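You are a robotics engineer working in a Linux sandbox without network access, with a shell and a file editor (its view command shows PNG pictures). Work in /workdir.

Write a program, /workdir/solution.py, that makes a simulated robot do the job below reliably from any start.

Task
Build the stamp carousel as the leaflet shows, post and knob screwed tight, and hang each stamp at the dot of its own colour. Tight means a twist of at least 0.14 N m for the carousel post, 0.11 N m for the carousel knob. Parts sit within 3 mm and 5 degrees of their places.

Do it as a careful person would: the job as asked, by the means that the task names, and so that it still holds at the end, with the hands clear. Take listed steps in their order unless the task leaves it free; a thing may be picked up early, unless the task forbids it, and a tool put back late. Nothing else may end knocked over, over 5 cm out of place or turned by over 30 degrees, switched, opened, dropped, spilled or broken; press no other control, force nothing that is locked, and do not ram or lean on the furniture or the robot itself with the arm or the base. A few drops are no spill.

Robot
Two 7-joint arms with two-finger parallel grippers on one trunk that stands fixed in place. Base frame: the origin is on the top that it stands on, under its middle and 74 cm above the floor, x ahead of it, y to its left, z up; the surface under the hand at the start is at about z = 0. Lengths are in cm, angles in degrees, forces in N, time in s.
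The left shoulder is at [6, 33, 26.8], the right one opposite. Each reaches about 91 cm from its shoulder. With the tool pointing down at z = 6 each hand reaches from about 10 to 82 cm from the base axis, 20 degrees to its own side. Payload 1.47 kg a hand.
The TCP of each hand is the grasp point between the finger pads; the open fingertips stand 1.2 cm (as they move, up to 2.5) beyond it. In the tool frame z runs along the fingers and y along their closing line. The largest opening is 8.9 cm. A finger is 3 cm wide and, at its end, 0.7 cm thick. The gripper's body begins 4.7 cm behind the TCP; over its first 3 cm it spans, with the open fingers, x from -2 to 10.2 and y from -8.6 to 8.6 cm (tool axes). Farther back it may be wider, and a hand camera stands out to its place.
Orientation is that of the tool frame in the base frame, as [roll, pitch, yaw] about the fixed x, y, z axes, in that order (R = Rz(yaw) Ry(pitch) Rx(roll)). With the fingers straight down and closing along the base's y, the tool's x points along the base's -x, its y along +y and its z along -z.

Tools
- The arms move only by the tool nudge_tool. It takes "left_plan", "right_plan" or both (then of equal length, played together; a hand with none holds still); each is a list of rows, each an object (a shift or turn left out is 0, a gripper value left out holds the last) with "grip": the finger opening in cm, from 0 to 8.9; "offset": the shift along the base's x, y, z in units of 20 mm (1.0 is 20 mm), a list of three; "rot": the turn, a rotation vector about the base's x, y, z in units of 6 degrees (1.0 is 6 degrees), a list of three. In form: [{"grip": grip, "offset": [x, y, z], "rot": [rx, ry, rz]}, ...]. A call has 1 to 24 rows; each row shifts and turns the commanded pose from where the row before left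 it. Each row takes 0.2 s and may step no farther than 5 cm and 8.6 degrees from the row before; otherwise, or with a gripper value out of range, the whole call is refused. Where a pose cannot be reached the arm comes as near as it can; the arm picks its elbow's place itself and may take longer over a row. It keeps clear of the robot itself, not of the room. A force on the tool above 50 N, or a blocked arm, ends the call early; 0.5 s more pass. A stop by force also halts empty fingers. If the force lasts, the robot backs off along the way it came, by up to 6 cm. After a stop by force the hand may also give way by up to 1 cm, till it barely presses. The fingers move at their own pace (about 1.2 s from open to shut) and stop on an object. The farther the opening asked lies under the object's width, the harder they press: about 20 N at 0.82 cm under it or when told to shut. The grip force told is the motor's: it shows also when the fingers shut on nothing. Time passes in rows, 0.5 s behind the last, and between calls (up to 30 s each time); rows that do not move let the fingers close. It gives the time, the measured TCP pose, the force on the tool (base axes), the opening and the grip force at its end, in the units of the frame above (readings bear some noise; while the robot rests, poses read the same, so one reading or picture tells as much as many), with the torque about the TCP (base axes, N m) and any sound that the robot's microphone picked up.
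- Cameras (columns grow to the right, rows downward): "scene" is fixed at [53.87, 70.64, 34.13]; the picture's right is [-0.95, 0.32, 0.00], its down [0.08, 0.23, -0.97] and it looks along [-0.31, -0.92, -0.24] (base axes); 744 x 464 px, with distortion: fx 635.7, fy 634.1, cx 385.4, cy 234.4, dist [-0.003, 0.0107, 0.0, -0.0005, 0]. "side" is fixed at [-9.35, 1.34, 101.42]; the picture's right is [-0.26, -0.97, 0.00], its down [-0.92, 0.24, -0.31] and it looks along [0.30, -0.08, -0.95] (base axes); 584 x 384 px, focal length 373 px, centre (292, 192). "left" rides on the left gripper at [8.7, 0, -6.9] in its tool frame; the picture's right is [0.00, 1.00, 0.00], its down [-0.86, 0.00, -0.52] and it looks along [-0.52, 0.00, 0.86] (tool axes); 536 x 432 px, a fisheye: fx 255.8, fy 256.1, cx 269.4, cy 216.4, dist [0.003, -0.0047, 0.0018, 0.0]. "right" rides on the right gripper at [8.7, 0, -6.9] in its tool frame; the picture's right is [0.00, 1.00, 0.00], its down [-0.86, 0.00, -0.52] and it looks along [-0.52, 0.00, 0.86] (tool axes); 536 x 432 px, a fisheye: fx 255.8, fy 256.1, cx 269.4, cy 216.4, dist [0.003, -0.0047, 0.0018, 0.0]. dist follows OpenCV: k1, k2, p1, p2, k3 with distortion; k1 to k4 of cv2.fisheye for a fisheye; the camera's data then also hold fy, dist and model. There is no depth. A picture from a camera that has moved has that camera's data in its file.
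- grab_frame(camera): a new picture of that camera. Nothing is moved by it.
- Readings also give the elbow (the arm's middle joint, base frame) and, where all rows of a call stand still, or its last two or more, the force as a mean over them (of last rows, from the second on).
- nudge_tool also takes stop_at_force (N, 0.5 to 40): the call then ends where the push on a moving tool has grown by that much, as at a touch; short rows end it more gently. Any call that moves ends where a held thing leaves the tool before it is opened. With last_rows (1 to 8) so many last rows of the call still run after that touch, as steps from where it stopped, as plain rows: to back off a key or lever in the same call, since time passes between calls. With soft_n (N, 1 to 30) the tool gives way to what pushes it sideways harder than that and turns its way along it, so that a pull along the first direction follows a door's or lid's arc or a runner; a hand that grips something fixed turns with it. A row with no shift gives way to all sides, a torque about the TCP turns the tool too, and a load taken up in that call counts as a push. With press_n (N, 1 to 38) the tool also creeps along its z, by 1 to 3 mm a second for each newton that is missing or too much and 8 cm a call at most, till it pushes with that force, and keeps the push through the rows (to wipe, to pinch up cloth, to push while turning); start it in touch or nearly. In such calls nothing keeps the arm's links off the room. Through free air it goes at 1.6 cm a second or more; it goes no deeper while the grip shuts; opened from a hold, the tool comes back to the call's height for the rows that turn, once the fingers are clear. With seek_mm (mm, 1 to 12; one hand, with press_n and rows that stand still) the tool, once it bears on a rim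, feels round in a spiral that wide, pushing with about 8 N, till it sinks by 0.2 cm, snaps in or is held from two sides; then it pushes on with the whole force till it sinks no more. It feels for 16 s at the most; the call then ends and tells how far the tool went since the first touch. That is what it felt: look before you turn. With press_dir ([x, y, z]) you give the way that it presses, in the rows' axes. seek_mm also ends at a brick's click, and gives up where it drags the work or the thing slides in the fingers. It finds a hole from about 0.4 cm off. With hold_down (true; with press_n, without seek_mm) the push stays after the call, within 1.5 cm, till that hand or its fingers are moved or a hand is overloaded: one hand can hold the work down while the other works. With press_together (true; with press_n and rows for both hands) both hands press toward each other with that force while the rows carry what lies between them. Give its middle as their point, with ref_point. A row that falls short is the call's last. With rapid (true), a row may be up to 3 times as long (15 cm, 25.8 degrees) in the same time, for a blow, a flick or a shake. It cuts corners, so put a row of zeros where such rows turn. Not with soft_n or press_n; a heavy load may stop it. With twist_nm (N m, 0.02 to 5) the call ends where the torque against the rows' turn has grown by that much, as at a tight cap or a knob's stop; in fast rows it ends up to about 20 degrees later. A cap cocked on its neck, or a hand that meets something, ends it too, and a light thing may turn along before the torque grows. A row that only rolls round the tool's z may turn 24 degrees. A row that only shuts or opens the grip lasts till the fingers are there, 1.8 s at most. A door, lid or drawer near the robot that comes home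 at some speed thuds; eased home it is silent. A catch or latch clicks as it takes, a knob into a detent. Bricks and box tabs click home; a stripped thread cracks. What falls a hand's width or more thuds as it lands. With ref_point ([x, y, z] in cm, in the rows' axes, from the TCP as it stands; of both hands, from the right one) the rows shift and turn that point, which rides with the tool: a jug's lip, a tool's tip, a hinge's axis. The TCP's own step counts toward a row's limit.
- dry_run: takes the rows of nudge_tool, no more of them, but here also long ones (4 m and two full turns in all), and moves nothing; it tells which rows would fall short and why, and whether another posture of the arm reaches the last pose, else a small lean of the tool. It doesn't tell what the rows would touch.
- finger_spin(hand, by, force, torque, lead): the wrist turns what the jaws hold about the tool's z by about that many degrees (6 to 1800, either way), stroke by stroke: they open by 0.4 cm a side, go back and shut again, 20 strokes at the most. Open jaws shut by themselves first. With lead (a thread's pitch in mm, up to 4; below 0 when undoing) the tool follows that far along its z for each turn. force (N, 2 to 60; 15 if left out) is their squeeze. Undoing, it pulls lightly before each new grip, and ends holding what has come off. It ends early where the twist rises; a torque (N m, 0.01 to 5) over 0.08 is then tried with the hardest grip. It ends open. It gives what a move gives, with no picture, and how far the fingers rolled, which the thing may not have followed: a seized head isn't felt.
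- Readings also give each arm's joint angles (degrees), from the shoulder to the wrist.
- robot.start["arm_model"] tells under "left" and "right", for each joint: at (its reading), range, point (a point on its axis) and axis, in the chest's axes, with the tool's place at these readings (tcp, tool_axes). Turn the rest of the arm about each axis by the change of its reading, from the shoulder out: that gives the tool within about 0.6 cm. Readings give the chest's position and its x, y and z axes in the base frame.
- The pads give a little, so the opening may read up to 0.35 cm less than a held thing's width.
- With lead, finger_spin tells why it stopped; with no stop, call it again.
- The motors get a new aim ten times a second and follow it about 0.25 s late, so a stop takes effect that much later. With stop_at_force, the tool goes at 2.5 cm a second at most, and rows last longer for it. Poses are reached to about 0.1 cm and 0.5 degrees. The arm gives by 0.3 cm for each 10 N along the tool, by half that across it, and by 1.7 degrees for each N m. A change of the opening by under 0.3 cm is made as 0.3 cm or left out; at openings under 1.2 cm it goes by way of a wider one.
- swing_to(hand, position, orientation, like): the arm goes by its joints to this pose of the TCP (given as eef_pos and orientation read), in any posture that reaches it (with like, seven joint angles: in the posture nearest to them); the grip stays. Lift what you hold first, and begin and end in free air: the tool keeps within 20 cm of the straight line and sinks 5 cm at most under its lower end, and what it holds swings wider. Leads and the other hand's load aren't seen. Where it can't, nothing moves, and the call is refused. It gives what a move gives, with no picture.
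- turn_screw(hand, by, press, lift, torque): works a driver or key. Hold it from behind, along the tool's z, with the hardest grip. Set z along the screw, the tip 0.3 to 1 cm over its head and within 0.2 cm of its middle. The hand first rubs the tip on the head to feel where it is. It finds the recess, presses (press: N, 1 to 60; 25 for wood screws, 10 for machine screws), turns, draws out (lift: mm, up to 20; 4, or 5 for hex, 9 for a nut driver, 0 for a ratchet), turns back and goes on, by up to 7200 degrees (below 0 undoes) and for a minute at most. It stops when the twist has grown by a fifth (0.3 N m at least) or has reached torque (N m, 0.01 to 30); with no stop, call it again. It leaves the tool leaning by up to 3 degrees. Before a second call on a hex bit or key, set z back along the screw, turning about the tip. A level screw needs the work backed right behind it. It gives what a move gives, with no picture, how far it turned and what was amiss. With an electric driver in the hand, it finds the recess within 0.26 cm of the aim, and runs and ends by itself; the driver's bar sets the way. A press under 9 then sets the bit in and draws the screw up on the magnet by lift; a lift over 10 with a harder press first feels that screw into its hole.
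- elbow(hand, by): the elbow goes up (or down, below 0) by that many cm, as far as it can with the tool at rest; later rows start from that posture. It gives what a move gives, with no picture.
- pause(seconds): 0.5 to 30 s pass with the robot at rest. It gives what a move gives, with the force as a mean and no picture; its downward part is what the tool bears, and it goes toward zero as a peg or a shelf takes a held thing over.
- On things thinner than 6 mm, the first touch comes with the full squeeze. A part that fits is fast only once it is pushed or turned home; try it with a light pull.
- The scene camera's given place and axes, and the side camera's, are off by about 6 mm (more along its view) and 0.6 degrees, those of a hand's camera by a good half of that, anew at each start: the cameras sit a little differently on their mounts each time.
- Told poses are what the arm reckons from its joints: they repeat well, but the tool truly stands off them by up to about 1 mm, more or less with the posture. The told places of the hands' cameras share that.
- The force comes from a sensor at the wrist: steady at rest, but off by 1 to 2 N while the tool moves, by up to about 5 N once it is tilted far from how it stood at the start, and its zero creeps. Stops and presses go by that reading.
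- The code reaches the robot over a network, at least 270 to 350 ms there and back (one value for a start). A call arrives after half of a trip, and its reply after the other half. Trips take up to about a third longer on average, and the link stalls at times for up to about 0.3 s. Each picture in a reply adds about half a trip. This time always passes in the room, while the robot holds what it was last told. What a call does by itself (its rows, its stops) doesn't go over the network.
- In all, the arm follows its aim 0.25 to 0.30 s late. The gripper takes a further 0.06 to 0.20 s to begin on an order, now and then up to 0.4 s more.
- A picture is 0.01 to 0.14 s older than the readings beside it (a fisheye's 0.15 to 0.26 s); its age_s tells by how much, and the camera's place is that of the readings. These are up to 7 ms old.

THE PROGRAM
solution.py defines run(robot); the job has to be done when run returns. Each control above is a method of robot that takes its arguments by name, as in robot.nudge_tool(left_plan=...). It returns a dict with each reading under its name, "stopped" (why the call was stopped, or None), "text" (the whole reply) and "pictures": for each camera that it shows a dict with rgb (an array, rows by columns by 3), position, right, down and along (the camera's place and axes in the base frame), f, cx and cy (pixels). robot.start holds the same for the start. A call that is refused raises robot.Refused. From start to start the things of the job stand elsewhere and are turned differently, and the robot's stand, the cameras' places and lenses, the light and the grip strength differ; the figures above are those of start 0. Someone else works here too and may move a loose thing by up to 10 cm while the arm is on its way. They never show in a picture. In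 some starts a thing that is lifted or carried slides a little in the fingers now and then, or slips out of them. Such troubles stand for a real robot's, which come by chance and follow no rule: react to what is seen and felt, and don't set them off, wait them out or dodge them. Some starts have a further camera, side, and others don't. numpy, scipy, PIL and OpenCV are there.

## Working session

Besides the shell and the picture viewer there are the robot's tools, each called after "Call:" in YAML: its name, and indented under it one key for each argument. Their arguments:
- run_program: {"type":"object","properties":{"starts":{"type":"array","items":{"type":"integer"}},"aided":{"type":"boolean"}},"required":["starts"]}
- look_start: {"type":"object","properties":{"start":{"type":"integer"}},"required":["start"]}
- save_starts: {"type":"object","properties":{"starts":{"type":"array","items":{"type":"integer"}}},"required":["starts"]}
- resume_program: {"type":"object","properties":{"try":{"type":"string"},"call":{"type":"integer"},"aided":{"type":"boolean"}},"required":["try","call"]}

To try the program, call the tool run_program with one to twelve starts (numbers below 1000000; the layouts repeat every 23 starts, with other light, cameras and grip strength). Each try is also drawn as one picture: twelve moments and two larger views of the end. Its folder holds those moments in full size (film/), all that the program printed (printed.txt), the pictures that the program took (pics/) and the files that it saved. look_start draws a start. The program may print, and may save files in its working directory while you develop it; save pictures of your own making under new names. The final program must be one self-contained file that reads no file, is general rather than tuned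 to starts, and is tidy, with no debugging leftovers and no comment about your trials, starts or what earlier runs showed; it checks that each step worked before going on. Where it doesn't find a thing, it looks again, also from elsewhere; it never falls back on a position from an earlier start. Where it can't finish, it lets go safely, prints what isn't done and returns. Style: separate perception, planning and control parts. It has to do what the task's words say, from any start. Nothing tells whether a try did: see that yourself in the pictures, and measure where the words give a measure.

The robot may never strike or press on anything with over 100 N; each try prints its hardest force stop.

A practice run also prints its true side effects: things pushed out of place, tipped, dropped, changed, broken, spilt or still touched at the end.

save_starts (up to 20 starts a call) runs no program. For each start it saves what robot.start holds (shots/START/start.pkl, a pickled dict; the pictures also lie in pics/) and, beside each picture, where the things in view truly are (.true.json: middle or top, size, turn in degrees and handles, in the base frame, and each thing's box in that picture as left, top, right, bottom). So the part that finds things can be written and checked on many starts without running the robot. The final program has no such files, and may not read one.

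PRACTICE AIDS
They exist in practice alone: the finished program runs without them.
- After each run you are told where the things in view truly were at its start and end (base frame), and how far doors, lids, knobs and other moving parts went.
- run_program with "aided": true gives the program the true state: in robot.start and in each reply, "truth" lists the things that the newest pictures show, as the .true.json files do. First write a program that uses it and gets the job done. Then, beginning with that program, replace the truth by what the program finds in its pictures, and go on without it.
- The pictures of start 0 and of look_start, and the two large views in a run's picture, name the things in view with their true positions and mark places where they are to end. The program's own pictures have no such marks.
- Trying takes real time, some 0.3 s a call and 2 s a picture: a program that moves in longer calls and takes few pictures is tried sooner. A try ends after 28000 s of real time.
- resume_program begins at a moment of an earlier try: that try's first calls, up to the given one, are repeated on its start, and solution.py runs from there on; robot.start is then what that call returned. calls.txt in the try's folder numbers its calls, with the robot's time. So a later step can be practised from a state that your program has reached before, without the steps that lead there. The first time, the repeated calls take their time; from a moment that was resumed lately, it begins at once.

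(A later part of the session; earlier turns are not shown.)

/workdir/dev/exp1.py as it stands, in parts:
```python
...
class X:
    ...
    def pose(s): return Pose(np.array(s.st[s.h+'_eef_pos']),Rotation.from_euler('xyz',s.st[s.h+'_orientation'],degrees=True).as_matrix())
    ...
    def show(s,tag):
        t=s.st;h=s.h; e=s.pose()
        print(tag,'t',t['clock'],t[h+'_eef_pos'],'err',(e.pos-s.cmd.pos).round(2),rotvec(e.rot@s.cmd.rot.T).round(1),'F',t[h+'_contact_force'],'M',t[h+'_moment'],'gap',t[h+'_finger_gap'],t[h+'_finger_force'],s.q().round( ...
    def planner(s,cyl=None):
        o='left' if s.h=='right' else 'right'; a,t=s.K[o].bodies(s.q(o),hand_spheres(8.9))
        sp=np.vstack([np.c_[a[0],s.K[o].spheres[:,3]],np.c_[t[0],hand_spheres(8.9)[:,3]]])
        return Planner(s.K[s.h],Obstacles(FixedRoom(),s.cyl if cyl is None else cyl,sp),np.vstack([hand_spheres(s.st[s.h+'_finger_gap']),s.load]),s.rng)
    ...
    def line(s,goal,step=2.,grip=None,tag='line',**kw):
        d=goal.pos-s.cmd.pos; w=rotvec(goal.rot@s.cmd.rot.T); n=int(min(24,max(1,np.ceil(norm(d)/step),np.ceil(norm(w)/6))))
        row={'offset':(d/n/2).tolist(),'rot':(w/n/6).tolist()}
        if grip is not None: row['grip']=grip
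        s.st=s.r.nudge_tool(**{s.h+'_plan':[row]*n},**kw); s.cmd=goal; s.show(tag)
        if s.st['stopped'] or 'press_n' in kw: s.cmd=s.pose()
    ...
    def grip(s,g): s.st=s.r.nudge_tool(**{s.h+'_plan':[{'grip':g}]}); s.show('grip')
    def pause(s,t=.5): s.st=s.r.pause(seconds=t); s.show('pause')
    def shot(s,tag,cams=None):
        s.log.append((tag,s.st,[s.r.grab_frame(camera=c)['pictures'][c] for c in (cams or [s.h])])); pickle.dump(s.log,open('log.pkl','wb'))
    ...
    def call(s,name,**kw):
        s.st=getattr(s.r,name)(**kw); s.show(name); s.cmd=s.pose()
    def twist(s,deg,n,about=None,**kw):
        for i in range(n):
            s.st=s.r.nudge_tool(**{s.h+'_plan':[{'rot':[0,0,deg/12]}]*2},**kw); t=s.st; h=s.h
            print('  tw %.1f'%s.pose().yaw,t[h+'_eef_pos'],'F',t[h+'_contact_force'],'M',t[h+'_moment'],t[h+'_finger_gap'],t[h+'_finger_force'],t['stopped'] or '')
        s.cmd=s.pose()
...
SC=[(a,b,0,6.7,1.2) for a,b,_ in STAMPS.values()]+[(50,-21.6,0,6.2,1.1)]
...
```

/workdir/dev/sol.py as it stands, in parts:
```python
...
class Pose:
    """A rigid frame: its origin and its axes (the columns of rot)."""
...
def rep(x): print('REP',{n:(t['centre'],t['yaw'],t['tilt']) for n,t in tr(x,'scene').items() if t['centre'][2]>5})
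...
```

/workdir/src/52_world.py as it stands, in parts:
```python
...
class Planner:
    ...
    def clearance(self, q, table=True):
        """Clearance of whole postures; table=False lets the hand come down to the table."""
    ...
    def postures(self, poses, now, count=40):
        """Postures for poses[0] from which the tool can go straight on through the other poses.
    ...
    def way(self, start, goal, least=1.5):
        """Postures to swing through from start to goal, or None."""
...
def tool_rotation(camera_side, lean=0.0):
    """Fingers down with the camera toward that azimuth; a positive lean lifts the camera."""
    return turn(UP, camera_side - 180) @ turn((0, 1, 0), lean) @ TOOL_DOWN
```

```bash
cd /workdir && cat dev/exp1.py dev/e.py dev/build.py dev/pv.py dev/feas.py; cat dev/mont.py; cat dev/truths.txt | head -60
```

```text
import pickle
class FixedRoom:
    def distance(self,p):
        leaf=np.maximum((54.7-p[...,0])*.866+p[...,2]*.5,p[...,2]-28)
        return np.minimum.reduce([p[...,1]+53,73-p[...,0],HEADROOM-p[...,2],leaf])
class X:
    def __init__(s,robot,h='right'):
        s.r=robot; s.st=robot.start if "clock" in robot.start and "right_eef_pos" in robot.start else robot.pause(seconds=.5); s.h=h; s.rng=np.random.default_rng(0); s.log=[]
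        s.K={k:Chain(AM[k],np.array(s.st['chest position'])) for k in('left','right')}
        s.cmd=s.pose(); s.cyl=[(49.05,-5.48,0,18.6,1.2),(25,-15,0,7,28)]; s.load=np.zeros((0,4))
    def pose(s): return Pose(np.array(s.st[s.h+'_eef_pos']),Rotation.from_euler('xyz',s.st[s.h+'_orientation'],degrees=True).as_matrix())
    def q(s,h=None): return np.array(s.st[(h or s.h)+'_joint angles'])
    def show(s,tag):
        t=s.st;h=s.h; e=s.pose()
        print(tag,'t',t['clock'],t[h+'_eef_pos'],'err',(e.pos-s.cmd.pos).round(2),rotvec(e.rot@s.cmd.rot.T).round(1),'F',t[h+'_contact_force'],'M',t[h+'_moment'],'gap',t[h+'_finger_gap'],t[h+'_finger_force'],s.q().round(),t['stopped'] or '',{k:v for k,v in t.items() if not k.startswith(('left_','right_','chest','clock','text','stopped','pictures','truth','right joints','left joints'))} or '')
    def planner(s,cyl=None):
        o='left' if s.h=='right' else 'right'; a,t=s.K[o].bodies(s.q(o),hand_spheres(8.9))
        sp=np.vstack([np.c_[a[0],s.K[o].spheres[:,3]],np.c_[t[0],hand_spheres(8.9)[:,3]]])
        return Planner(s.K[s.h],Obstacles(FixedRoom(),s.cyl if cyl is None else cyl,sp),np.vstack([hand_spheres(s.st[s.h+'_finger_gap']),s.load]),s.rng)
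    def swing(s,q):
        p=s.K[s.h].pose(q); s.st=s.r.swing_to(hand=s.h,position=p.pos.tolist(),orientation=Rotation.from_matrix(p.rot).as_euler('xyz',degrees=True).tolist(),like=q.tolist()); s.cmd=p; s.show('swing')
    def goto(s,*poses):
        P=s.planner([]).postures(list(poses),s.q())
        for c,q in P[:5]:
            w=s.planner().way(s.q(),q)
            if w: break
        for q in w: s.swing(q)
    def line(s,goal,step=2.,grip=None,tag='line',**kw):
        d=goal.pos-s.cmd.pos; w=rotvec(goal.rot@s.cmd.rot.T); n=int(min(24,max(1,np.ceil(norm(d)/step),np.ceil(norm(w)/6))))
        row={'offset':(d/n/2).tolist(),'rot':(w/n/6).tolist()}
        if grip is not None: row['grip']=grip
        s.st=s.r.nudge_tool(**{s.h+'_plan':[row]*n},**kw); s.cmd=goal; s.show(tag)
        if s.st['stopped'] or 'press_n' in kw: s.cmd=s.pose()
    def fine(s,goal,n=2):
        for _ in range(n):
            e=s.pose(); s.line(Pose(s.cmd.pos+goal.pos-e.pos,goal.rot@e.rot.T@s.cmd.rot),tag='fine'); e=s.pose(); print('    left',(e.pos-goal.pos).round(2),rotvec(e.rot@goal.rot.T).round(1))
    def grip(s,g): s.st=s.r.nudge_tool(**{s.h+'_plan':[{'grip':g}]}); s.show('grip')
    def pause(s,t=.5): s.st=s.r.pause(seconds=t); s.show('pause')
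    def shot(s,tag,cams=None):
        s.log.append((tag,s.st,[s.r.grab_frame(camera=c)['pictures'][c] for c in (cams or [s.h])])); pickle.dump(s.log,open('log.pkl','wb'))
    def view(s,pt,d,side,lean):
        R=tool_rotation(side,lean); return Pose(np.array(pt)-R@np.array([-.515,0,.857])*d-R@CAMERA_AT,R)
    def call(s,name,**kw):
        s.st=getattr(s.r,name)(**kw); s.show(name); s.cmd=s.pose()
    def twist(s,deg,n,about=None,**kw):
        for i in range(n):
            s.st=s.r.nudge_tool(**{s.h+'_plan':[{'rot':[0,0,deg/12]}]*2},**kw); t=s.st; h=s.h
            print('  tw %.1f'%s.pose().yaw,t[h+'_eef_pos'],'F',t[h+'_contact_force'],'M',t[h+'_moment'],t[h+'_finger_gap'],t[h+'_finger_force'],t['stopped'] or '')
        s.cmd=s.pose()
    def best(s,make,sides=range(0,360,15),cyl=None):
        P=s.planner(cyl); out=[]
        for a in sides:
            ps=make(a)
            if P.tool_clearance(ps).min()<0: continue
            r=P.postures(ps,s.q(),20)
            if r: out.append((r[0][0],a))
        print('sides',sorted((round(c,1),a) for c,a in out)); return min(out)[1]
STAMPS={'black':(30,7.7,59),'yellow':(15.8,18.9,-64),'blue':(35.1,-25.2,-2),'orange':(21.8,1.6,-119),'white':(20,-36.1,-61),'green':(41,-28.3,-12),'purple':(21.3,-21.3,-135),'red':(29.3,16.4,70),'pink':(27,-35.1,7),'teal':(19,-4.3,63),'brown':(27.7,-40.1,-174),'grey':(8.2,1.1,-20)}
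SC=[(a,b,0,6.7,1.2) for a,b,_ in STAMPS.values()]+[(50,-21.6,0,6.2,1.1)]
def tr(x,cam='side'):
    r=x.r.grab_frame(camera=cam); x.T=getattr(x,'T',{}); x.T.update({t['name']:t for t in r['truth']}); return x.T
def hang(x,name,disc,k,seat,top,extra):
    T=tr(x); s=T[name+' knob stamp']; D=T[disc]; az=D['yaw']+k; c=np.array(D['centre']); c[2]-=1.1
    others=[(*t['centre'][:2],*t['foot_top_z'],1.2) for n,t in T.items() if ('stamp' in n or 'spacer' in n) and name not in n]
    x.cyl=others+extra+[(*s['centre'][:2],0,top,1.1)]
    print('==',name,s['centre'],s['yaw'],'disc',D['centre'],D['yaw'],D['tilt'])
    g=Pose(np.array([*s['centre'][:2],top+.7]),tool_rotation(s['yaw']-90))
    x.load=np.zeros((0,4)); x.grip(4)
    if not x.planner([]).postures([g.shifted(UP*6),g],x.q()): print('NO PICK'); return
    x.goto(g.shifted(UP*6),g); x.shot(name+' pre'); x.line(g,step=1,stop_at_force=5); x.grip(0); x.shot(name+' held')
    x.line(g.shifted(UP*8)); x.cyl=others+extra
    x.load=np.array([(0,0,2,1.2),(0,0,4,.6),(0,1,top,1.4),(0,-1,top,1.4)])
    z=c[2]+.25+2.1+.7; R=tool_rotation(az)
    P=lambda r,dz: Pose(np.array([c[0],c[1],z+dz])+heading(az)*r,R)
    if not x.planner([]).postures([P(seat+4,1),P(seat,1)],x.q()):
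        print('NO PLACE'); x.line(g,step=1); x.grip(4); x.line(g.shifted(UP*6)); return
    x.goto(P(seat+4,1),P(seat,1),P(seat,0)); x.shot(name+' before')
    x.line(P(seat,1),step=.4,stop_at_force=3); x.shot(name+' in')
    x.line(P(seat,-.3),step=.1,stop_at_force=1.5); x.grip(3.6); x.load=np.zeros((0,4))
    x.line(P(seat+1,5),step=1); x.shot(name+' hung')
    T=tr(x,'scene'); s=T[name+' knob stamp']; D=T[disc]; d=np.array(s['centre'])-D['centre']
    print('   RESULT r %.2f az %.1f z %.1f yaw %.0f tilt'%(norm(d[:2]),wrap(azimuth(d)-D['yaw']-k),s['foot_top_z'][0],wrap(s['yaw']-90-D['yaw']-k)),s['tilt'],'disc',D['centre'],D['yaw'],D['tilt'])
def rep(x): print('REP',{n:(t['centre'],t['yaw'],t['tilt']) for n,t in tr(x,'scene').items() if t['centre'][2]>5})
def run(robot):
    x=X(robot); rep(x); x.line(x.cmd.shifted(UP*8))
    post=np.array([36.3,-13.72,0]); base=[(36.3,-13.75,0,9.8,1.2),(36.3,-13.75,3,10,8.1)]; rod=[(36.3,-13.75,0,19.3,.6)]
    x.cyl=SC+base+rod; x.grip(4)
    V=lambda p,side,z: Pose(np.array([p[0],p[1],z]),tool_rotation(side))
    sp=(49.92,-21.58); C=SC[:-1]+base
    s=x.best(lambda a:[V(sp,a,12),V(sp,a,6)],cyl=C); x.goto(V(sp,s,12),V(sp,s,6)); x.line(V(sp,s,6.0),step=1,stop_at_force=5); x.grip(0); x.line(V(sp,s,28)); x.pause()
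    if x.st['right_finger_gap']<1:
        x.grip(4); x.line(V(sp,s,12)); x.line(V(sp,s,6),step=1,stop_at_force=5); x.grip(0); x.line(V(sp,s,28)); x.pause()
    rep(x)
    s=x.best(lambda a:[V(post,a,27),V(post,a,15.8)],cyl=C); x.goto(V(post,s,26.5),V(post,s,15.8)); x.shot('spacer over',['right','scene'])
    x.line(V(post,s,23),step=.2,stop_at_force=8)
    if x.st['stopped']: return
    x.line(V(post,s,15.3),step=.4,stop_at_force=3); x.shot('spacer down'); x.grip(4); x.line(V(post,s,25))
    d=(43.39,-39.72); D=tr(x,'scene')['large fork disc']; turn_by=D['yaw']+88.7
    s=x.best(lambda a:[V(d,a,10),V(d,a,3)],cyl=C); x.goto(V(d,s,10),V(d,s,3)); x.line(V(d,s,3.0),step=1,stop_at_force=5); x.grip(0); x.line(V(d,s,25)); x.pause()
    s+=turn_by; x.goto(V(post,s,23.2),V(post,s,19)); x.shot('disc over',['right','scene'])
    x.line(V(post,s,18.5),step=.2,stop_at_force=8); x.shot('disc down'); x.grip(4.6); x.line(V(post,s,26)); rep(x)
    k=(17.64,-10.89); x.cyl+=[(36.3,-13.75,16,16.4,6.1)]
    s=x.best(lambda a:[V(k,a,10),V(k,a,3.2)],cyl=C); x.goto(V(k,s,10),V(k,s,3.2)); x.line(V(k,s,3.2),step=1,stop_at_force=5); x.grip(0); x.line(V(k,s,25)); x.pause()
    s=x.best(lambda a:[V(post,a,24),V(post,a-90,21)],cyl=C); x.goto(V(post,s,23.6),V(post,s-90,21)); x.shot('knob over',['right','scene'])
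    x.line(V(post,s,21),step=.15,stop_at_force=4); x.pause(); x.shot('knob on',['right','scene']); rep(x)
    x.call('finger_spin',hand='right',by=1800,lead=1.0,torque=0.18); x.shot('knob spun',['right','scene'])
    rep(x); x.grip(0); x.twist(-2,8); x.grip(4.5); rep(x)
import sys,glob
upto=[a for a in sys.argv[1:] if a.isdigit()]
extra=[a for a in sys.argv[1:] if not a.isdigit()]
parts=[f for f in sorted(glob.glob('/workdir/src/[0-9]*.py')) if not upto or int(f.split('/')[-1][:2])<=int(upto[0])]
text='\n\n'.join(open(f).read().rstrip()+'\n' for f in parts+extra)
compile(text,'solution.py','exec')
open('/workdir/solution.py','w').write(text); open('/workdir/dev/sol.py','w').write(text)
print(len(text.splitlines()),'lines')
import sys; sys.path.insert(0,'/workdir/dev')
import pickle,glob
from cam import hs,vs,truth,start
from sol import *
def tool_of(st,h='right'): return Pose(np.array(st[h+'_eef_pos']),Rotation.from_euler('xyz',st[h+'_orientation'],degrees=True).as_matrix())
def mount0():
    x=pickle.load(open('/workdir/dev/cal0.pkl','rb'))['right']; import cam
    c=dict(position=np.zeros(3),right=[1,0,0],down=[0,1,0],along=[0,0,1])
    return x
def log(n):
    import cam
    x=mount0(); out=[]
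    for e in pickle.load(open(glob.glob(f'/workdir/runs/{n:03d}_*')[0]+'/log.pkl','rb')):
        if len(e)==4:
            if e[1]!='right': continue
            e=(e[0],e[2],[e[3]])
        t,st,ps=e
        if ps[0]['rgb'].shape[1]!=536: continue
        out.append((t,Picture(cam.fix(ps[0],x),tool_of(st),st['right_finger_gap'],Mount())))
    return out
def draw(pic,things,others=(),zoom=4,size=None,at=None,gain=150):
    im=np.clip(pic.rgb[...,::-1]*gain,0,255).astype(np.uint8)
    tr=[Trace(t,pic,[o for o in list(things)+list(others) if o is not t],3) for t in things]
    px=np.vstack([t.pixels for t in tr]+[np.zeros((0,2))])
    if size is None: c=pic.size/2; size=pic.size
    else: c=pic.project(np.array(at,float)) if at is not None else (px.min(0)+px.max(0))/2 if len(px) else pic.size/2
    size=np.broadcast_to(size,2); o=np.round(c-size/2)
    M=np.array([[zoom,0,-o[0]*zoom],[0,zoom,-o[1]*zoom]],float)
    im=cv2.warpAffine(im,M,tuple(int(a*zoom) for a in size),flags=cv2.INTER_CUBIC)
    for t in tr:
        if not len(t.points): continue
        off,w=t.edges(.8)
        for p,k in zip(t.pixels,w): cv2.circle(im,tuple(int(v) for v in (p-o)*zoom*8),10 if zoom>2 else 6,(0,255,0) if k>.4 else (0,0,255),-1,cv2.LINE_AA,3)
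    return im
def tune(make,p0,poses,pics,free,rounds=8,others=()):
    "make(params)->Shape; poses: list of (pose,[pics]); joint fit of params and poses"
    p=np.array(p0,float); poses=list(poses)
    for it in range(rounds):
        sh=make(p); rows=[];rhs=[];ws=[]; n=len(p); m=len(poses)
        for k,(po,ps) in enumerate(zip(poses,pics)):
            for pic in ps:
                t=Trace(Thing(sh,po),pic,others,4)
                if len(t.points)<5: continue
                off,w=t.edges(2.0 if it<3 else 1.0); J=np.zeros((len(w),n+6*m)); J[:,n+6*k:n+6*k+6]=sensitivity([t],po)
                eye=po.inverse()(pic.camera.pos); a,na=sh.outline(eye); loc=po.inverse()(t.points); ia=norm(loc[:,None]-a).argmin(1)
                for i in range(n):
                    q=p.copy(); q[i]+=.02; b,nb=make(q).outline(eye); d=norm(loc[:,None]-b)+.5*norm(na[ia][:,None]-nb); j=d.argmin(1)
                    mv=((b[j]-loc)*unit(na[ia]+nb[j])).sum(1); mv[abs(mv)>.03]=0
                    J[:,i]=t.shifts(po(loc+mv[:,None]*na[ia]))/.02
                rows.append(J); rhs.append(off); ws.append(w)
        J=np.vstack(rows); r=np.concatenate(rhs); w=np.concatenate(ws)
        pr=np.r_[np.full(n,20.),np.tile(np.where(np.array(free)>0,.01,1e9),m)]
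        d=np.linalg.solve(J.T*w@J+np.diag(pr),J.T@(w*r)); p+=d[:n]
        poses=[displaced(po,d[n+6*k:n+6*k+6])@po for k,po in enumerate(poses)]
    print('params',p.round(2),'support %.2f rms %.2f'%(w.mean(),np.sqrt((w*r*r).sum()/w.sum())),[(po.pos.round(2).tolist(),round(po.yaw,1)) for po in poses])
    return p,poses
import sys; sys.path.insert(0,'/workdir/dev')
from cam import start,truth
from sol import *
def cyls(T,skip=()):
    C=[]
    for n,t in T.items():
        if any(k in n for k in skip): continue
        m=t['centre']; x,y,z=m
        if 'stamp' in n: C+=[(x,y,0,2*z,1.1),(x,y,0,1.6,2.3)]
        elif 'large' in n: C+=[(x,y,0,.4,8.1),(x,y,0,2.2,1.2)]
        elif 'small' in n: C+=[(x,y,0,.4,6.1),(x,y,0,2.2,1.2)]
        elif 'spacer' in n: C+=[(x,y,0,z+3.1,1.05)]
        elif 'foot' in n: C+=[(x,y,0,1.8,6)]
    return C
class Room0:
    def distance(self,p):
        leaf=np.maximum((52-p[...,0])*.866+p[...,2]*.5,p[...,2]-28)
        return np.minimum.reduce([p[...,1]+60,70-p[...,0],HEADROOM-p[...,2],leaf])
if __name__=='__main__':
  rng=np.random.default_rng(0)
  for s in range(23):
    S=start(s); T=truth(s); K=Chain(S['arm_model']['right'],np.array(S['chest position']))
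    if 'carousel foot' not in T: print(s,'nofoot'); continue
    f=np.array(T['carousel foot']['centre']); C=cyls(T)
    print(s,f[:2],len(T))
    for lean,z in ((-45,7.0),(66,7.0)):
        P=Planner(K,Obstacles(Room0(),C,np.zeros((0,4))),hand_spheres(4),rng)
        line=''
        for side in range(0,360,15):
            g=Pose(np.array([f[0],f[1],z]),tool_rotation(side,lean))
            if P.tool_clearance([g])[0]<0: line+='x'; continue
            line+='O' if P.postures([g],np.array(S['right_joint angles']),30) else '.'
        print('   ',lean,line)
import sys; sys.path.insert(0,'/workdir/dev')
from cam import *
L=pickle.load(open(glob.glob(f'/workdir/runs/{int(sys.argv[1]):03d}_*')[0]+'/log.pkl','rb'))
ims=[]
for t,s,ps in L:
    for p in ps:
        im=p['rgb'][...,::-1].copy()
        if im.shape[1]!=536: 
            c=sys.argv[2:] and [float(a) for a in sys.argv[2:5]] or [36,-13.7,9]
            u,v=proj(p,c); im=cv2.resize(cv2.getRectSubPix(im,(268,216),(float(u),float(v))),(536,432),interpolation=cv2.INTER_CUBIC)
        cv2.putText(im,t,(5,20),0,.7,(0,255,255),2); ims.append(im)
for k in range(0,len(ims),12):
    cv2.imwrite(f'/workdir/v/m{k//12}.png',vs([hs(ims[i:i+4]) for i in range(k,min(k+12,len(ims)),4)]))
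print(len(ims))
== 0 16
    carousel foot [36.2, -13.7, 1.4] [12.0, 12.0, 2.8] -167.0 0 [0.0, 2.8] 
    spacer tube [50.0, -21.6, 3.1] [2.1, 2.1, 6.2] 51.0 0 [0.0, 6.2] 
    large fork disc [42.9, 8.7, 1.1] [16.2, 16.2, 2.2] -83.0 0 [0.0, 2.2] 
    black knob stamp [30.0, 7.7, 3.4] [4.0, 2.3, 6.7] 59.0 0 [0.0, 6.7] 
    yellow knob stamp [15.8, 18.9, 3.4] [4.0, 2.3, 6.7] -64.0 0 [0.0, 6.7] 
    blue knob stamp [35.1, -25.2, 3.4] [4.0, 2.3, 6.7] -2.0 0 [0.0, 6.7] 
    orange knob stamp [21.8, 1.6, 3.4] [4.0, 2.3, 6.7] -119.0 0 [0.0, 6.7] 
    white knob stamp [20.0, -36.1, 3.4] [4.0, 2.3, 6.7] -61.0 0 [0.0, 6.7] 
    green knob stamp [41.0, -28.3, 3.4] [4.0, 2.3, 6.7] -12.0 0 [0.0, 6.7] 
    purple knob stamp [21.3, -21.3, 3.4] [4.0, 2.3, 6.7] -135.0 0 [0.0, 6.7] 
    red knob stamp [29.3, 16.4, 3.4] [4.0, 2.3, 6.7] 70.0 0 [0.0, 6.7] 
    small fork disc [43.5, -39.8, 1.1] [12.2, 12.2, 2.2] -89.0 0 [0.0, 2.2] 
    pink knob stamp [27.0, -35.1, 3.1] [3.0, 2.3, 6.1] 7.0 0 [0.0, 6.1] 
    teal knob stamp [19.0, -4.3, 3.1] [3.0, 2.3, 6.1] 63.0 0 [0.0, 6.1] 
    brown knob stamp [27.7, -40.1, 3.1] [3.0, 2.3, 6.1] -174.0 0 [0.0, 6.1] 
    grey knob stamp [8.2, 1.1, 3.1] [3.0, 2.3, 6.1] -20.0 0 [0.0, 6.1] 
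== 1 16
    carousel foot [31.1, -3.7, 1.4] [12.0, 12.0, 2.8] -89.0 0 [0.0, 2.8] 
    spacer tube [43.9, -8.7, 3.1] [2.1, 2.1, 6.2] 58.0 0 [0.0, 6.2] 
    large fork disc [40.5, 18.0, 1.1] [16.2, 16.2, 2.2] -93.0 0 [0.0, 2.2] 
    black knob stamp [27.9, 16.6, 3.4] [4.0, 2.3, 6.7] -80.0 0 [0.0, 6.7] 
    yellow knob stamp [16.9, 21.1, 3.4] [4.0, 2.3, 6.7] 117.0 0 [0.0, 6.7] 
    blue knob stamp [23.1, -15.9, 3.4] [4.0, 2.3, 6.7] -93.0 0 [0.0, 6.7] 
    orange knob stamp [14.7, -3.5, 3.4] [4.0, 2.3, 6.7] -25.0 0 [0.0, 6.7] 
    white knob stamp [6.5, -22.9, 3.4] [4.0, 2.3, 6.7] 131.0 0 [0.0, 6.7] 
    green knob stamp [29.0, -14.3, 3.4] [4.0, 2.3, 6.7] -79.0 0 [0.0, 6.7] 
    purple knob stamp [15.1, -10.8, 3.4] [4.0, 2.3, 6.7] -44.0 0 [0.0, 6.7] 
    red knob stamp [22.6, 24.9, 3.4] [4.0, 2.3, 6.7] 76.0 0 [0.0, 6.7] 
    small fork disc [44.6, -22.7, 1.1] [12.2, 12.2, 2.2] 94.0 0 [0.0, 2.2] 
    pink knob stamp [32.8, -20.5, 3.1] [3.0, 2.3, 6.1] 123.0 0 [0.0, 6.1] 
    teal knob stamp [17.6, 4.1, 3.1] [3.0, 2.3, 6.1] -54.0 0 [0.0, 6.1] 
    brown knob stamp [21.8, -29.2, 3.1] [3.0, 2.3, 6.1] -129.0 0 [0.0, 6.1] 
    grey knob stamp [9.7, 9.6, 3.1] [3.0, 2.3, 6.1] -51.0 0 [0.0, 6.1] 
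== 2 16
    carousel foot [32.8, -4.4, 1.4] [12.0, 12.0, 2.8] -90.0 0 [0.0, 2.8] 
    spacer tube [14.2, -14.6, 3.1] [2.1, 2.1, 6.2] 59.0 0 [0.0, 6.2] 
    large fork disc [40.4, 12.7, 1.1] [16.2, 16.2, 2.2] -93.0 0 [0.0, 2.2] 
    black knob stamp [25.2, 15.8, 3.4] [4.0, 2.3, 6.7] 174.0 0 [0.0, 6.7] 
    yellow knob stamp [18.9, 18.3, 3.4] [4.0, 2.3, 6.7] -107.0 0 [0.0, 6.7] 
    blue knob stamp [27.5, -17.7, 3.4] [4.0, 2.3, 6.7] 95.0 0 [0.0, 6.7] 
    orange knob stamp [8.9, 10.4, 3.4] [4.0, 2.3, 6.7] -27.0 0 [0.0, 6.7] 
    white knob stamp [25.5, -36.7, 3.4] [4.0, 2.3, 6.7] 162.0 0 [0.0, 6.7] 
    green knob stamp [19.8, -11.9, 3.4] [4.0, 2.3, 6.7] -61.0 0 [0.0, 6.7] 
    purple knob stamp [6.4, -13.9, 3.4] [4.0, 2.3, 6.7] -131.0 0 [0.0, 6.7] 
    red knob stamp [25.3, 22.7, 3.4] [4.0, 2.3, 6.7] -116.0 0 [0.0, 6.7] 
    small fork disc [38.8, -21.9, 1.1] [12.2, 12.2, 2.2] -92.0 0 [0.0, 2.2] 
    pink knob stamp [18.7, -25.4, 3.1] [3.0, 2.3, 6.1] -69.0 0 [0.0, 6.1] 
    teal knob stamp [27.1, 9.6, 3.1] [3.0, 2.3, 6.1] -121.0 0 [0.0, 6.1] 
    brown knob stamp [33.9, -33.5, 3.1] [3.0, 2.3, 6.1] -78.0 0 [0.0, 6.1] 
    grey knob stamp [5.2, 16.1, 3.1] [3.0, 2.3, 6.1] -159.0 0 [0.0, 6.1] 
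== 3 16
    carousel foot [33.7, -24.8, 1.4] [12.0, 12.0, 2.8] -95.0 0 [0.0, 2.8] 
    spacer tube [45.3, -28.1, 4.3] [2.1, 2.1, 6.2] -122.0 0 [1.2, 7.4] 
    large fork disc [43.4, -5.6, 1.1] [16.2, 16.2, 2.2] -91.0 0 [0.0, 2.2] 
    black knob stamp [26.1, -4.4, 3.4] [4.0, 2.3, 6.7] -16.0 0 [0.0, 6.7] 
    yellow knob stamp [14.4, 3.9, 3.4] [4.0, 2.3, 6.7] 28.0 0 [0.0, 6.7] 
    blue knob stamp [28.8, -35.9, 3.4] [4.0, 2.3, 6.7] -87.0 0 [0.0, 6.7] 
    orange knob stamp [17.3, -18.9, 3.4] [4.0, 2.3, 6.7] 129.0 0 [0.0, 6.7] 
    white knob stamp [4.8, -45.2, 3.4] [4.0, 2.3, 6.7] -10.0 0 [0.0, 6.7] 
```

```bash
cd /workdir && ls runs/014_start0 && cat runs/014_start0/printed.txt | tail -60; tail -30 runs/014_start0/calls.txt
```

```text
calls.txt
film
film.png
log.pkl
pics
printed.txt
solution.py
REP {'large fork disc': ([36.3, -13.7, 8.8], -68.0, 2), 'blue knob stamp': ([38.9, -19.9, 6.5], 23.0, 2), 'orange knob stamp': ([42.4, -16.2, 6.5], 72.0, 2)}
line t 357.6 [43.28, -16.63, 23.57] err [-0.06  0.03 -0.07] [0. 0. 0.] F [-0.3, 0.4, -0.6] M [-0.06, -0.02, -0.01] gap 3.61 0.1 [ 24. -12.  -0. 129.   0.  63.  47.]  
grip t 359.0 [43.3, -16.62, 23.58] err [-0.04  0.04 -0.06] [ 0.   0.1 -0. ] F [-0.2, 0.8, -0.2] M [-0.13, -0.01, -0.01] gap 3.99 0.0 [ 24. -12.  -0. 128.   0.  64.  47.]  
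sides [(np.float64(0.4), 315), (np.float64(0.5), 270), (np.float64(0.5), 285), (np.float64(0.5), 300), (np.float64(0.6), 90), (np.float64(0.6), 105), (np.float64(0.6), 135), (np.float64(0.7), 120), (np.float64(0.7), 150), (np.float64(0.7), 165), (np.float64(0.9), 45), (np.float64(0.9), 255), (np.float64(1.0), 30), (np.float64(1.0), 75), (np.float64(1.0), 225), (np.float64(1.0), 330), (np.float64(1.1), 60), (np.float64(1.1), 210), (np.float64(1.1), 240), (np.float64(1.3), 195), (np.float64(1.4), 15), (np.float64(1.4), 345), (np.float64(1.6), 180)]
swing t 361.0 [49.92, -21.62, 12.02] err [ 0.   -0.04  0.02] [-0.   0.4  0.2] F [-0.1, 0.5, -0.5] M [-0.08, 0.0, -0.01] gap 3.99 0.1 [ 18.   6.  -4. 129.   1.  46.  59.]  
line t 364.3 [49.92, -21.63, 6.0] err [ 0.   -0.05  0.  ] [-0.1  0.2  0.3] F [-0.2, 0.9, -0.1] M [-0.13, -0.02, -0.01] gap 3.99 0.1 [ 18.  13.  -4. 132.   1.  36.  58.]  
grip t 366.2 [49.9, -21.63, 6.0] err [-0.02 -0.05  0.  ] [-0.1  0.2 -0.2] F [0.0, 0.7, -0.5] M [-0.11, 0.01, -0.01] gap 2.09 19.6 [ 18.  13.  -4. 132.   1.  36.  59.]  
line t 369.3 [49.86, -21.63, 28.03] err [-0.06 -0.05  0.03] [-0.1  0.2 -0.2] F [-0.3, 0.2, -0.7] M [-0.04, -0.02, -0.02] gap 2.09 19.6 [ 18.  -5.  -3. 113.  -0.  71.  60.]  
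pause t 370.7 [49.86, -21.63, 27.99] err [-0.06 -0.05 -0.01] [-0.1  0.2 -0.2] F [-0.2, 0.4, -0.5] M [-0.07, -0.01, -0.02] gap 2.09 19.6 [ 18.  -5.  -3. 113.  -0.  71.  60.]  
REP {'spacer tube': ([49.9, -21.7, 25.1], 51.0, 0), 'large fork disc': ([36.3, -13.7, 8.8], -68.0, 2), 'blue knob stamp': ([38.9, -19.9, 6.5], 23.0, 2), 'orange knob stamp': ([42.4, -16.2, 6.5], 72.0, 2)}
sides [(np.float64(0.5), 0), (np.float64(0.5), 15), (np.float64(0.5), 30), (np.float64(0.5), 270), (np.float64(0.5), 285), (np.float64(0.5), 300), (np.float64(0.5), 315), (np.float64(0.5), 330), (np.float64(0.5), 345), (np.float64(0.6), 45), (np.float64(0.6), 60), (np.float64(0.6), 90), (np.float64(0.6), 240), (np.float64(0.6), 255), (np.float64(0.7), 75), (np.float64(0.7), 105), (np.float64(0.7), 120), (np.float64(0.7), 135), (np.float64(0.7), 150), (np.float64(0.7), 165), (np.float64(0.9), 180), (np.float64(0.9), 225), (np.float64(1.3), 210), (np.float64(2.0), 195)]
swing t 373.3 [36.28, -13.76, 26.51] err [-0.02 -0.04  0.01] [-0.  -0.2  0. ] F [0.1, 0.8, -0.7] M [-0.12, 0.03, -0.01] gap 2.09 19.8 [ 26. -23.   6. 133.   2.  70.  60.]  
line t 378.8 [36.26, -13.72, 23.07] err [-0.04  0.    0.07] [-0.  -0.2 -0.1] F [0.1, 0.4, -0.5] M [-0.07, 0.03, -0.01] gap 2.09 20.2 [ 26. -22.   6. 138.   2.  64.  60.]  
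line t 384.0 [36.31, -13.69, 15.81] err [0.01 0.03 0.51] [-0.  -0.2 -0.1] F [-0.1, 0.3, 0.1] M [-0.07, 0.04, -0.02] gap 2.09 20.0 [ 25. -16.   7. 146.   2.  50.  61.] stopped in row 20 (right hand): the force on the tool changed by as much as was asked; the commanded pose now lies on the row's line, as far along as the tool got 
grip t 386.1 [36.31, -13.69, 15.8] err [ 0.    0.   -0.01] [0. 0. 0.] F [0.0, 0.1, -0.1] M [-0.02, 0.01, -0.02] gap 3.99 0.1 [ 25. -16.   7. 146.   2.  50.  61.]  
line t 388.1 [36.28, -13.81, 25.01] err [-0.02 -0.09  0.01] [-0.1  0.2 -0.1] F [-0.1, 0.6, -0.6] M [-0.09, 0.0, -0.01] gap 3.99 0.0 [ 25. -22.   7. 135.   3.  67.  60.]  
sides [(np.float64(1.1), 0), (np.float64(1.1), 15), (np.float64(1.1), 330), (np.float64(1.1), 345), (np.float64(1.2), 30), (np.float64(1.2), 45), (np.float64(1.2), 60), (np.float64(1.2), 75), (np.float64(1.2), 90), (np.float64(1.2), 105), (np.float64(1.2), 120), (np.float64(1.2), 180), (np.float64(1.2), 210), (np.float64(1.2), 225), (np.float64(1.2), 240), (np.float64(1.2), 300), (np.float64(1.2), 315), (np.float64(1.4), 195), (np.float64(1.7), 255), (np.float64(1.7), 285), (np.float64(1.8), 270), (np.float64(1.9), 135), (np.float64(2.2), 150)]
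swing t 391.4 [43.33, -39.77, 10.01] err [-0.06 -0.05  0.01] [-0.1 -0.1 -0.2] F [0.2, 0.6, -0.7] M [-0.08, 0.05, -0.02] gap 3.99 0.0 [-28.  -5.  18. 146.   2.  39.  18.]  
line t 395.2 [43.36, -39.71, 2.97] err [-0.03  0.01 -0.03] [-0.1 -0.1 -0.1] F [-0.4, 0.4, -0.5] M [-0.05, -0.04, -0.02] gap 3.99 0.0 [-27.   7.  16. 148.  -5.  25.  23.]  
grip t 396.7 [43.35, -39.72, 2.98] err [-0.04  0.   -0.02] [-0.1 -0.  -0.1] F [-0.4, 0.1, -0.3] M [-0.04, -0.03, -0.02] gap 2.32 19.3 [-27.   7.  16. 148.  -5.  25.  24.]  
line t 399.8 [43.4, -39.69, 25.0] err [0.01 0.03 0.  ] [-0.1 -0.1 -0.1] F [-0.4, 0.2, -1.0] M [-0.03, -0.03, -0.02] gap 2.32 19.7 [-26. -19.  14. 132.   5.  66.  16.]  
pause t 401.2 [43.4, -39.69, 24.95] err [ 0.01  0.03 -0.05] [-0.1 -0.1 -0.1] F [-0.1, 0.1, -1.5] M [-0.02, 0.0, -0.01] gap 2.32 20.5 [-26. -19.  14. 132.   5.  66.  16.]  
swing t 403.6 [36.39, -13.84, 23.21] err [ 0.09 -0.12  0.01] [-0.2 -0.1 -0.2] F [-0.1, 0.2, -1.0] M [-0.03, -0.01, 0.0] gap 2.32 20.4 [ -8. -27.  35. 137.  16.  66.  28.]  
line t 408.2 [36.4, -13.82, 21.13] err [ 0.1  -0.1   2.63] [-0.2  0.  -0.2] F [-0.3, 0.1, -1.2] M [-0.02, -0.04, -0.02] gap 2.32 20.2 [ -8. -25.  36. 140.  16.  62.  28.] stopped in row 14 (right hand): the force on the tool changed by as much as was asked; the commanded pose now lies on the row's line, as far along as the tool got 
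grip t 411.2 [36.29, -13.68, 21.16] err [-0.11  0.14  0.03] [-0.  -0.1  0.1] F [-0.4, 0.0, -0.1] M [0.0, -0.05, -0.02] gap 4.56 0.0 [ -7. -26.  36. 140.  16.  63.  28.]  
line t 412.7 [36.14, -13.67, 26.04] err [-0.16  0.05  0.04] [ 0.3 -0.4  0.4] F [-0.3, 0.2, -0.8] M [-0.04, -0.01, -0.01] gap 4.56 0.1 [ -7. -28.  33. 134.  16.  71.  27.]  
REP {'spacer tube': ([36.4, -13.7, 12.9], 67.0, 0), 'large fork disc': ([36.3, -13.7, 8.7], -68.0, 0), 'blue knob stamp': ([39.0, -19.9, 6.7], 23.0, 0), 'orange knob stamp': ([42.5, -16.2, 6.7], 72.0, 0), 'small fork disc': ([36.3, -13.7, 17.1], -76.0, 0)}
sides [(np.float64(2.0), 60), (np.float64(2.0), 225), (np.float64(2.0), 240), (np.float64(2.1), 255), (np.float64(2.2), 75), (np.float64(2.3), 45), (np.float64(2.3), 90), (np.float64(2.3), 105), (np.float64(2.3), 120), (np.float64(2.3), 270), (np.float64(2.3), 300), (np.float64(2.4), 285), (np.float64(2.5), 30), (np.float64(2.7), 135), (np.float64(2.7), 315), (np.float64(2.8), 15), (np.float64(3.1), 195), (np.float64(3.1), 210), (np.float64(3.2), 150), (np.float64(3.2), 330)]
swing t 414.9 [36.2, -13.71, 32.12] err [ 0.04 -0.05  0.04] [ 0.  -0.  -0.1] F [-0.4, -0.1, -0.9] M [0.01, -0.04, -0.01] gap 4.56 0.1 [ -7. -29.  31. 125.  15.  81.  27.]  
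swing t 417.6 [36.31, 11.57, 16.05] err [-0.05  0.03  0.01] [ 0.3 -0.1  0. ] F [0.9, 1.2, -0.8] M [-0.05, 0.1, 0.06] gap 4.56 0.1 [-11.  15.  72. 134.  73.   2.  47.]  
swing t 419.5 [27.72, 4.36, 11.52] err [ 0.02 -0.01  0.02] [ 0.2 -0.2  0.1] F [0.1, 1.1, -0.6] M [-0.11, 0.03, -0.04] gap 4.56 0.0 [-15.  35.  93. 140. 100. -36.  59.]  
swing t 421.4 [17.63, -10.91, 15.99] err [-0.01 -0.02 -0.01] [ 0.2  0.3 -0.2] F [-0.3, 0.2, -0.4] M [-0.02, -0.02, -0.02] gap 4.56 0.0 [-18.  56. 114. 144. 128. -75.  68.]  
swing t 422.8 [17.65, -10.91, 10.01] err [ 0.01 -0.02  0.01] [-0.2 -0.2 -0.2] F [-0.4, 0.1, -0.3] M [-0.03, -0.05, -0.02] gap 4.56 0.0 [-15.  54. 104. 149. 120. -67.  72.]  
line t 426.4 [17.63, -10.93, 3.21] err [-0.01 -0.04  0.01] [-0.1 -0.2 -0.2] F [-0.3, 0.3, -0.7] M [-0.06, -0.02, -0.01] gap 4.56 0.1 [ -8.  52.  89. 153. 108. -57.  80.]  
grip t 428.0 [17.62, -10.91, 3.25] err [-0.02 -0.02  0.05] [ 0.1  0.1 -0.1] F [-0.4, 0.3, 0.1] M [-0.03, -0.02, -0.02] gap 2.96 19.9 [ -8.  52.  89. 153. 109. -57.  79.]  
line t 431.6 [17.64, -10.91, 25.04] err [ 0.   -0.02  0.04] [ 0.   0.  -0.1] F [-0.4, 0.5, -0.2] M [-0.07, -0.04, -0.02] gap 2.96 19.6 [-30.  42. 124. 132. 145. -78.  51.]  
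pause t 433.0 [17.65, -10.91, 25.02] err [ 0.01 -0.02  0.02] [ 0.   0.  -0.1] F [-0.3, 0.5, -0.2] M [-0.08, -0.03, -0.01] gap 2.96 19.4 [-30.  42. 124. 132. 145. -78.  51.]  
sides [(np.float64(1.9), 0), (np.float64(1.9), 15), (np.float64(1.9), 60), (np.float64(1.9), 75), (np.float64(1.9), 90), (np.float64(1.9), 105), (np.float64(1.9), 300), (np.float64(1.9), 315), (np.float64(1.9), 330), (np.float64(1.9), 345), (np.float64(2.0), 30), (np.float64(2.0), 45), (np.float64(2.0), 135), (np.float64(2.0), 150), (np.float64(2.0), 165), (np.float64(2.1), 120), (np.float64(2.2), 180), (np.float64(2.2), 285), (np.float64(2.8), 195), (np.float64(3.0), 210), (np.float64(3.2), 225), (np.float64(4.1), 255), (np.float64(4.7), 240), (np.float64(5.0), 270)]
swing t 435.4 [32.6, 4.13, 19.57] err [ 0.06 -0.05 -0.04] [-0.  -0.1  0. ] F [0.6, 1.0, -0.5] M [-0.11, 0.05, -0.05] gap 2.96 19.9 [-24.  24. 101. 131. 113. -39.  58.]  
Traceback (most recent call last):
  File "solution.py", line 843, in run
    s=x.best(lambda a:[V(post,a,24),V(post,a-90,21)],cyl=C); x.goto(V(post,s,23.6),V(post,s-90,21)); x.shot('knob over',['right','scene'])
                                                             ~~~~~~^^^^^^^^^^^^^^^^^^^^^^^^^^^^^^^^
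  File "solution.py", line 764, in goto
    for q in w: s.swing(q)
                ~~~~~~~^^^
  File "solution.py", line 758, in swing
    p=s.K[s.h].pose(q); s.st=s.r.swing_to(hand=s.h,position=p.pos.tolist(),orientation=Rotation.from_matrix(p.rot).as_euler('xyz',degrees=True).tolist(),like=q.tolist()); s.cmd=p; s.show('swing')
                             ~~~~~~~~~~~~^^^^^^^^^^^^^^^^^^^^^^^^^^^^^^^^^^^^^^^^^^^^^^^^^^^^^^^^^^^^^^^^^^^^^^^^^^^^^^^^^^^^^^^^^^^^^^^^^^^^^^^^^^^^^^^^^^^^^^^^^^^^^^^^
Refused: it found no way there; nothing moved
139 374.1 s grab_frame
140 378.8 s nudge_tool
141 384.0 s nudge_tool
142 384.4 s grab_frame
143 386.1 s nudge_tool
144 388.1 s nudge_tool
145 388.4 s grab_frame
146 391.4 s swing_to
147 395.2 s nudge_tool
148 396.7 s nudge_tool
149 399.8 s nudge_tool
150 401.2 s pause
151 403.6 s swing_to
152 403.9 s grab_frame
153 404.4 s grab_frame
154 408.2 s nudge_tool
155 408.6 s grab_frame
156 411.2 s nudge_tool
157 412.7 s nudge_tool
158 413.1 s grab_frame
159 414.9 s swing_to
160 417.6 s swing_to
161 419.5 s swing_to
162 421.4 s swing_to
163 422.8 s swing_to
164 426.4 s nudge_tool
165 428.0 s nudge_tool
166 431.6 s nudge_tool
167 433.0 s pause
168 435.4 s swing_to
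```

```bash
cd /workdir && cat > dev/e.py <<'EOF'
def run(robot):
    x=X(robot)
    post=np.array([36.3,-13.72,0]); base=[(36.3,-13.75,0,9.8,1.2),(36.3,-13.75,3,10,8.1)]; rod=[(36.3,-13.75,0,19.3,.6)]
    x.cyl=SC+base+rod+[(36.3,-13.75,16,16.4,6.1)]; C=SC[:-1]+base
    V=lambda p,side,z: Pose(np.array([p[0],p[1],z]),tool_rotation(side))
    P=x.planner([]).postures([V(post,0,23.6),V(post,-90,21)],x.q()); goal=P[0][1]
    print('now',x.q(),'goal',goal.round(),'left',x.q('left'),x.st['left_eef_pos'])
    K=x.K['right']
    a=x.q()
    def attempt(q,like=True):
        p=K.pose(q); print('TRY',q.round(),p.pos.round(1),'tilt %.0f'%(180-p.tilt),'clear %.1f'%x.planner().clearance(q)[0])
        try:
            x.st=robot.swing_to(hand='right',position=p.pos.tolist(),orientation=Rotation.from_matrix(p.rot).as_euler('xyz',degrees=True).tolist(),like=q.tolist()); x.cmd=p; x.show('  ok'); return True
        except robot.Refused as e:
            print('  REFUSED',e); return False
    w=x.planner().way(a,goal)
    for q in w:
        if not attempt(q):
            b=x.q()
            for s in (.25,.5,.75,1):
                attempt(b+s*(q-b))
    print(x.q())
EOF
python3 dev/build.py dev/am.py dev/exp1.py dev/e.py
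```

```text
843 lines
```

Call:
resume_program:
  try: "014_start0"
  call: 168

```text
start 0: the program ran to its end; ended at 443 s after 7 calls; force stops 0; side effects: carousel knob is still touched; picture: runs/015_start0/film.png
truly, at the start (base frame, cm): carousel foot middle [36.2, -13.7, 1.4], turned -167.0 degrees; spacer tube middle [50.0, -21.6, 3.1], turned 51.0 degrees; large fork disc middle [42.9, 8.7, 1.1], turned -83.0 degrees; black knob stamp middle [30.0, 7.7, 3.4], turned 59.0 degrees; yellow knob stamp middle [15.8, 18.9, 3.4], turned -64.0 degrees; blue knob stamp middle [35.1, -25.2, 3.4], turned -2.0 degrees; orange knob stamp middle [21.8, 1.6, 3.4], turned -119.0 degrees; white knob stamp middle [20.0, -36.1, 3.4], turned -61.0 degrees; green knob stamp middle [41.0, -28.3, 3.4], turned -12.0 degrees; purple knob stamp middle [21.3, -21.3, 3.4], turned -135.0 degrees; red knob stamp middle [29.3, 16.4, 3.4], turned 70.0 degrees; small fork disc middle [43.5, -39.8, 1.1], turned -89.0 degrees; pink knob stamp middle [27.0, -35.1, 3.1], turned 7.0 degrees; teal knob stamp middle [19.0, -4.3, 3.1], turned 63.0 degrees; brown knob stamp middle [27.7, -40.1, 3.1], turned -174.0 degrees; grey knob stamp middle [8.2, 1.1, 3.1], turned -20.0 degrees
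truly, at the end (base frame, cm): carousel foot middle [36.3, -13.7, 1.4], turned -167.0 degrees; spacer tube middle [36.4, -13.7, 12.9], turned 67.0 degrees; large fork disc middle [36.3, -13.7, 8.7], turned -68.0 degrees; black knob stamp middle [30.0, 7.7, 3.4], turned 59.0 degrees; yellow knob stamp middle [15.8, 18.9, 3.4], turned -64.0 degrees; blue knob stamp middle [39.0, -19.9, 6.7], turned 23.0 degrees; orange knob stamp middle [42.5, -16.2, 6.7], turned 72.0 degrees; white knob stamp middle [20.0, -36.1, 3.4], turned -61.0 degrees; green knob stamp middle [41.0, -28.3, 3.4], turned -12.0 degrees; purple knob stamp middle [21.3, -21.3, 3.4], turned -135.0 degrees; red knob stamp middle [29.3, 16.4, 3.4], turned 70.0 degrees; small fork disc middle [43.6, -39.8, 1.1], turned -97.0 degrees; pink knob stamp middle [27.0, -35.1, 3.1], turned 7.0 degrees; teal knob stamp middle [19.0, -4.3, 3.1], turned 63.0 degrees; brown knob stamp middle [27.7, -40.1, 3.1], turned -174.0 degrees; grey knob stamp middle [8.2, 1.1, 3.1], turned -20.0 degrees
now [-23.9  24.6 101.2 130.4 113.2 -39.6  57.6] goal [ -0. -25.  29. 137.  13.  66.  21.] left [-16.1 -38.1   9.  137.8   5.6  79.9 140. ] [34.94, 35.0, 30.03]
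TRY [-12.  -1.  64. 129.  63.  18.  39.] [40.6 11.7 24.3] tilt 45 clear 12.3
  REFUSED it found no way there; nothing moved
TRY [-21.  18.  92. 130. 101. -25.  53.] [37.   8.2 20.5] tilt 43 clear 4.0
  ok t 434.3 [36.97, 8.17, 20.47] err [ 0.   -0.03 -0.02] [ 0.3 -0.1  0.2] F [0.5, 1.4, -0.2] M [-0.13, 0.06, -0.05] gap 2.96 20.1 [-22.  18.  92. 131. 100. -24.  54.]  
TRY [-18.  12.  83. 130.  88. -11.  48.] [39.6 11.1 22. ] tilt 48 clear 6.4
  ok t 435.8 [39.72, 11.06, 21.99] err [ 0.09 -0.03  0.01] [ 0.  -0.  -0.1] F [0.8, 1.4, -0.5] M [-0.13, 0.08, -0.03] gap 2.96 19.8 [-17.  10.  81. 130.  89.  -9.  49.]  
TRY [-15.   5.  73. 130.  75.   4.  44.] [40.7 12.4 23.4] tilt 49 clear 10.2
  ok t 437.1 [40.7, 12.42, 23.43] err [0.04 0.01 0.04] [-0.1 -0.   0.2] F [0.8, 1.6, -0.6] M [-0.11, 0.08, 0.0] gap 2.96 20.1 [-13.   5.  71. 129.  75.   4.  44.]  
TRY [-12.  -1.  64. 129.  63.  18.  39.] [40.6 11.7 24.3] tilt 45 clear 12.3
  ok t 438.7 [40.65, 11.67, 24.34] err [ 0.07 -0.03  0.02] [0.1 0.2 0.2] F [0.8, 1.6, -0.4] M [-0.14, 0.09, 0.02] gap 2.96 19.8 [-16.  -1.  67. 129.  63.  19.  39.]  
TRY [ -1. -27.  27. 128.  12.  76.  21.] [ 36.3 -13.7  29.6] tilt 0 clear 7.1
  ok t 441.1 [36.28, -13.71, 29.65] err [-0.02  0.01  0.05] [-0.1  0.1  0. ] F [-0.1, 0.5, -0.8] M [-0.07, -0.01, -0.01] gap 2.96 19.8 [  0. -26.  27. 128.  12.  76.  21.]  
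TRY [ -0. -25.  29. 137.  13.  66.  21.] [ 36.3 -13.7  23.6] tilt 0 clear 1.8
  ok t 442.4 [36.34, -13.74, 23.61] err [ 0.04 -0.02  0.01] [-0.1  0.1  0. ] F [-0.2, 0.2, -0.7] M [-0.04, 0.0, -0.02] gap 2.96 19.8 [  1. -25.  28. 137.  12.  66.  21.]  
[  0.6 -24.7  28.2 136.6  12.4  66.   21.4]
```

```bash
cd /workdir && tail -4 runs/015_start0/calls.txt && cat > dev/e.py <<'EOF'
def run(robot):
    x=X(robot)
    post=np.array([36.3,-13.72,0]); base=[(36.3,-13.75,0,9.8,1.2),(36.3,-13.75,3,10,8.1)]; rod=[(36.3,-13.75,0,19.3,.6)]
    V=lambda p,side,z: Pose(np.array([p[0],p[1],z]),tool_rotation(side))
    s=0
    x.cmd=V(post,s,23.6); x.shot('knob over',['right','scene'])
    x.line(V(post,s,21),step=.15,stop_at_force=4); x.pause(); x.shot('knob on',['right','scene']); rep(x)
    for i in range(3):
        x.call('finger_spin',hand='right',by=720,lead=1.0,torque=0.18); x.shot('knob spun',['right','scene'])
        print(x.st['text'][-700:])
        rep(x)
    x.grip(0); x.twist(-2,10); x.grip(4.5); rep(x)
EOF
python3 dev/build.py dev/am.py dev/exp1.py dev/e.py
```

```text
171 437.1 s swing_to
172 438.7 s swing_to
173 441.1 s swing_to
174 442.4 s swing_to
833 lines
```

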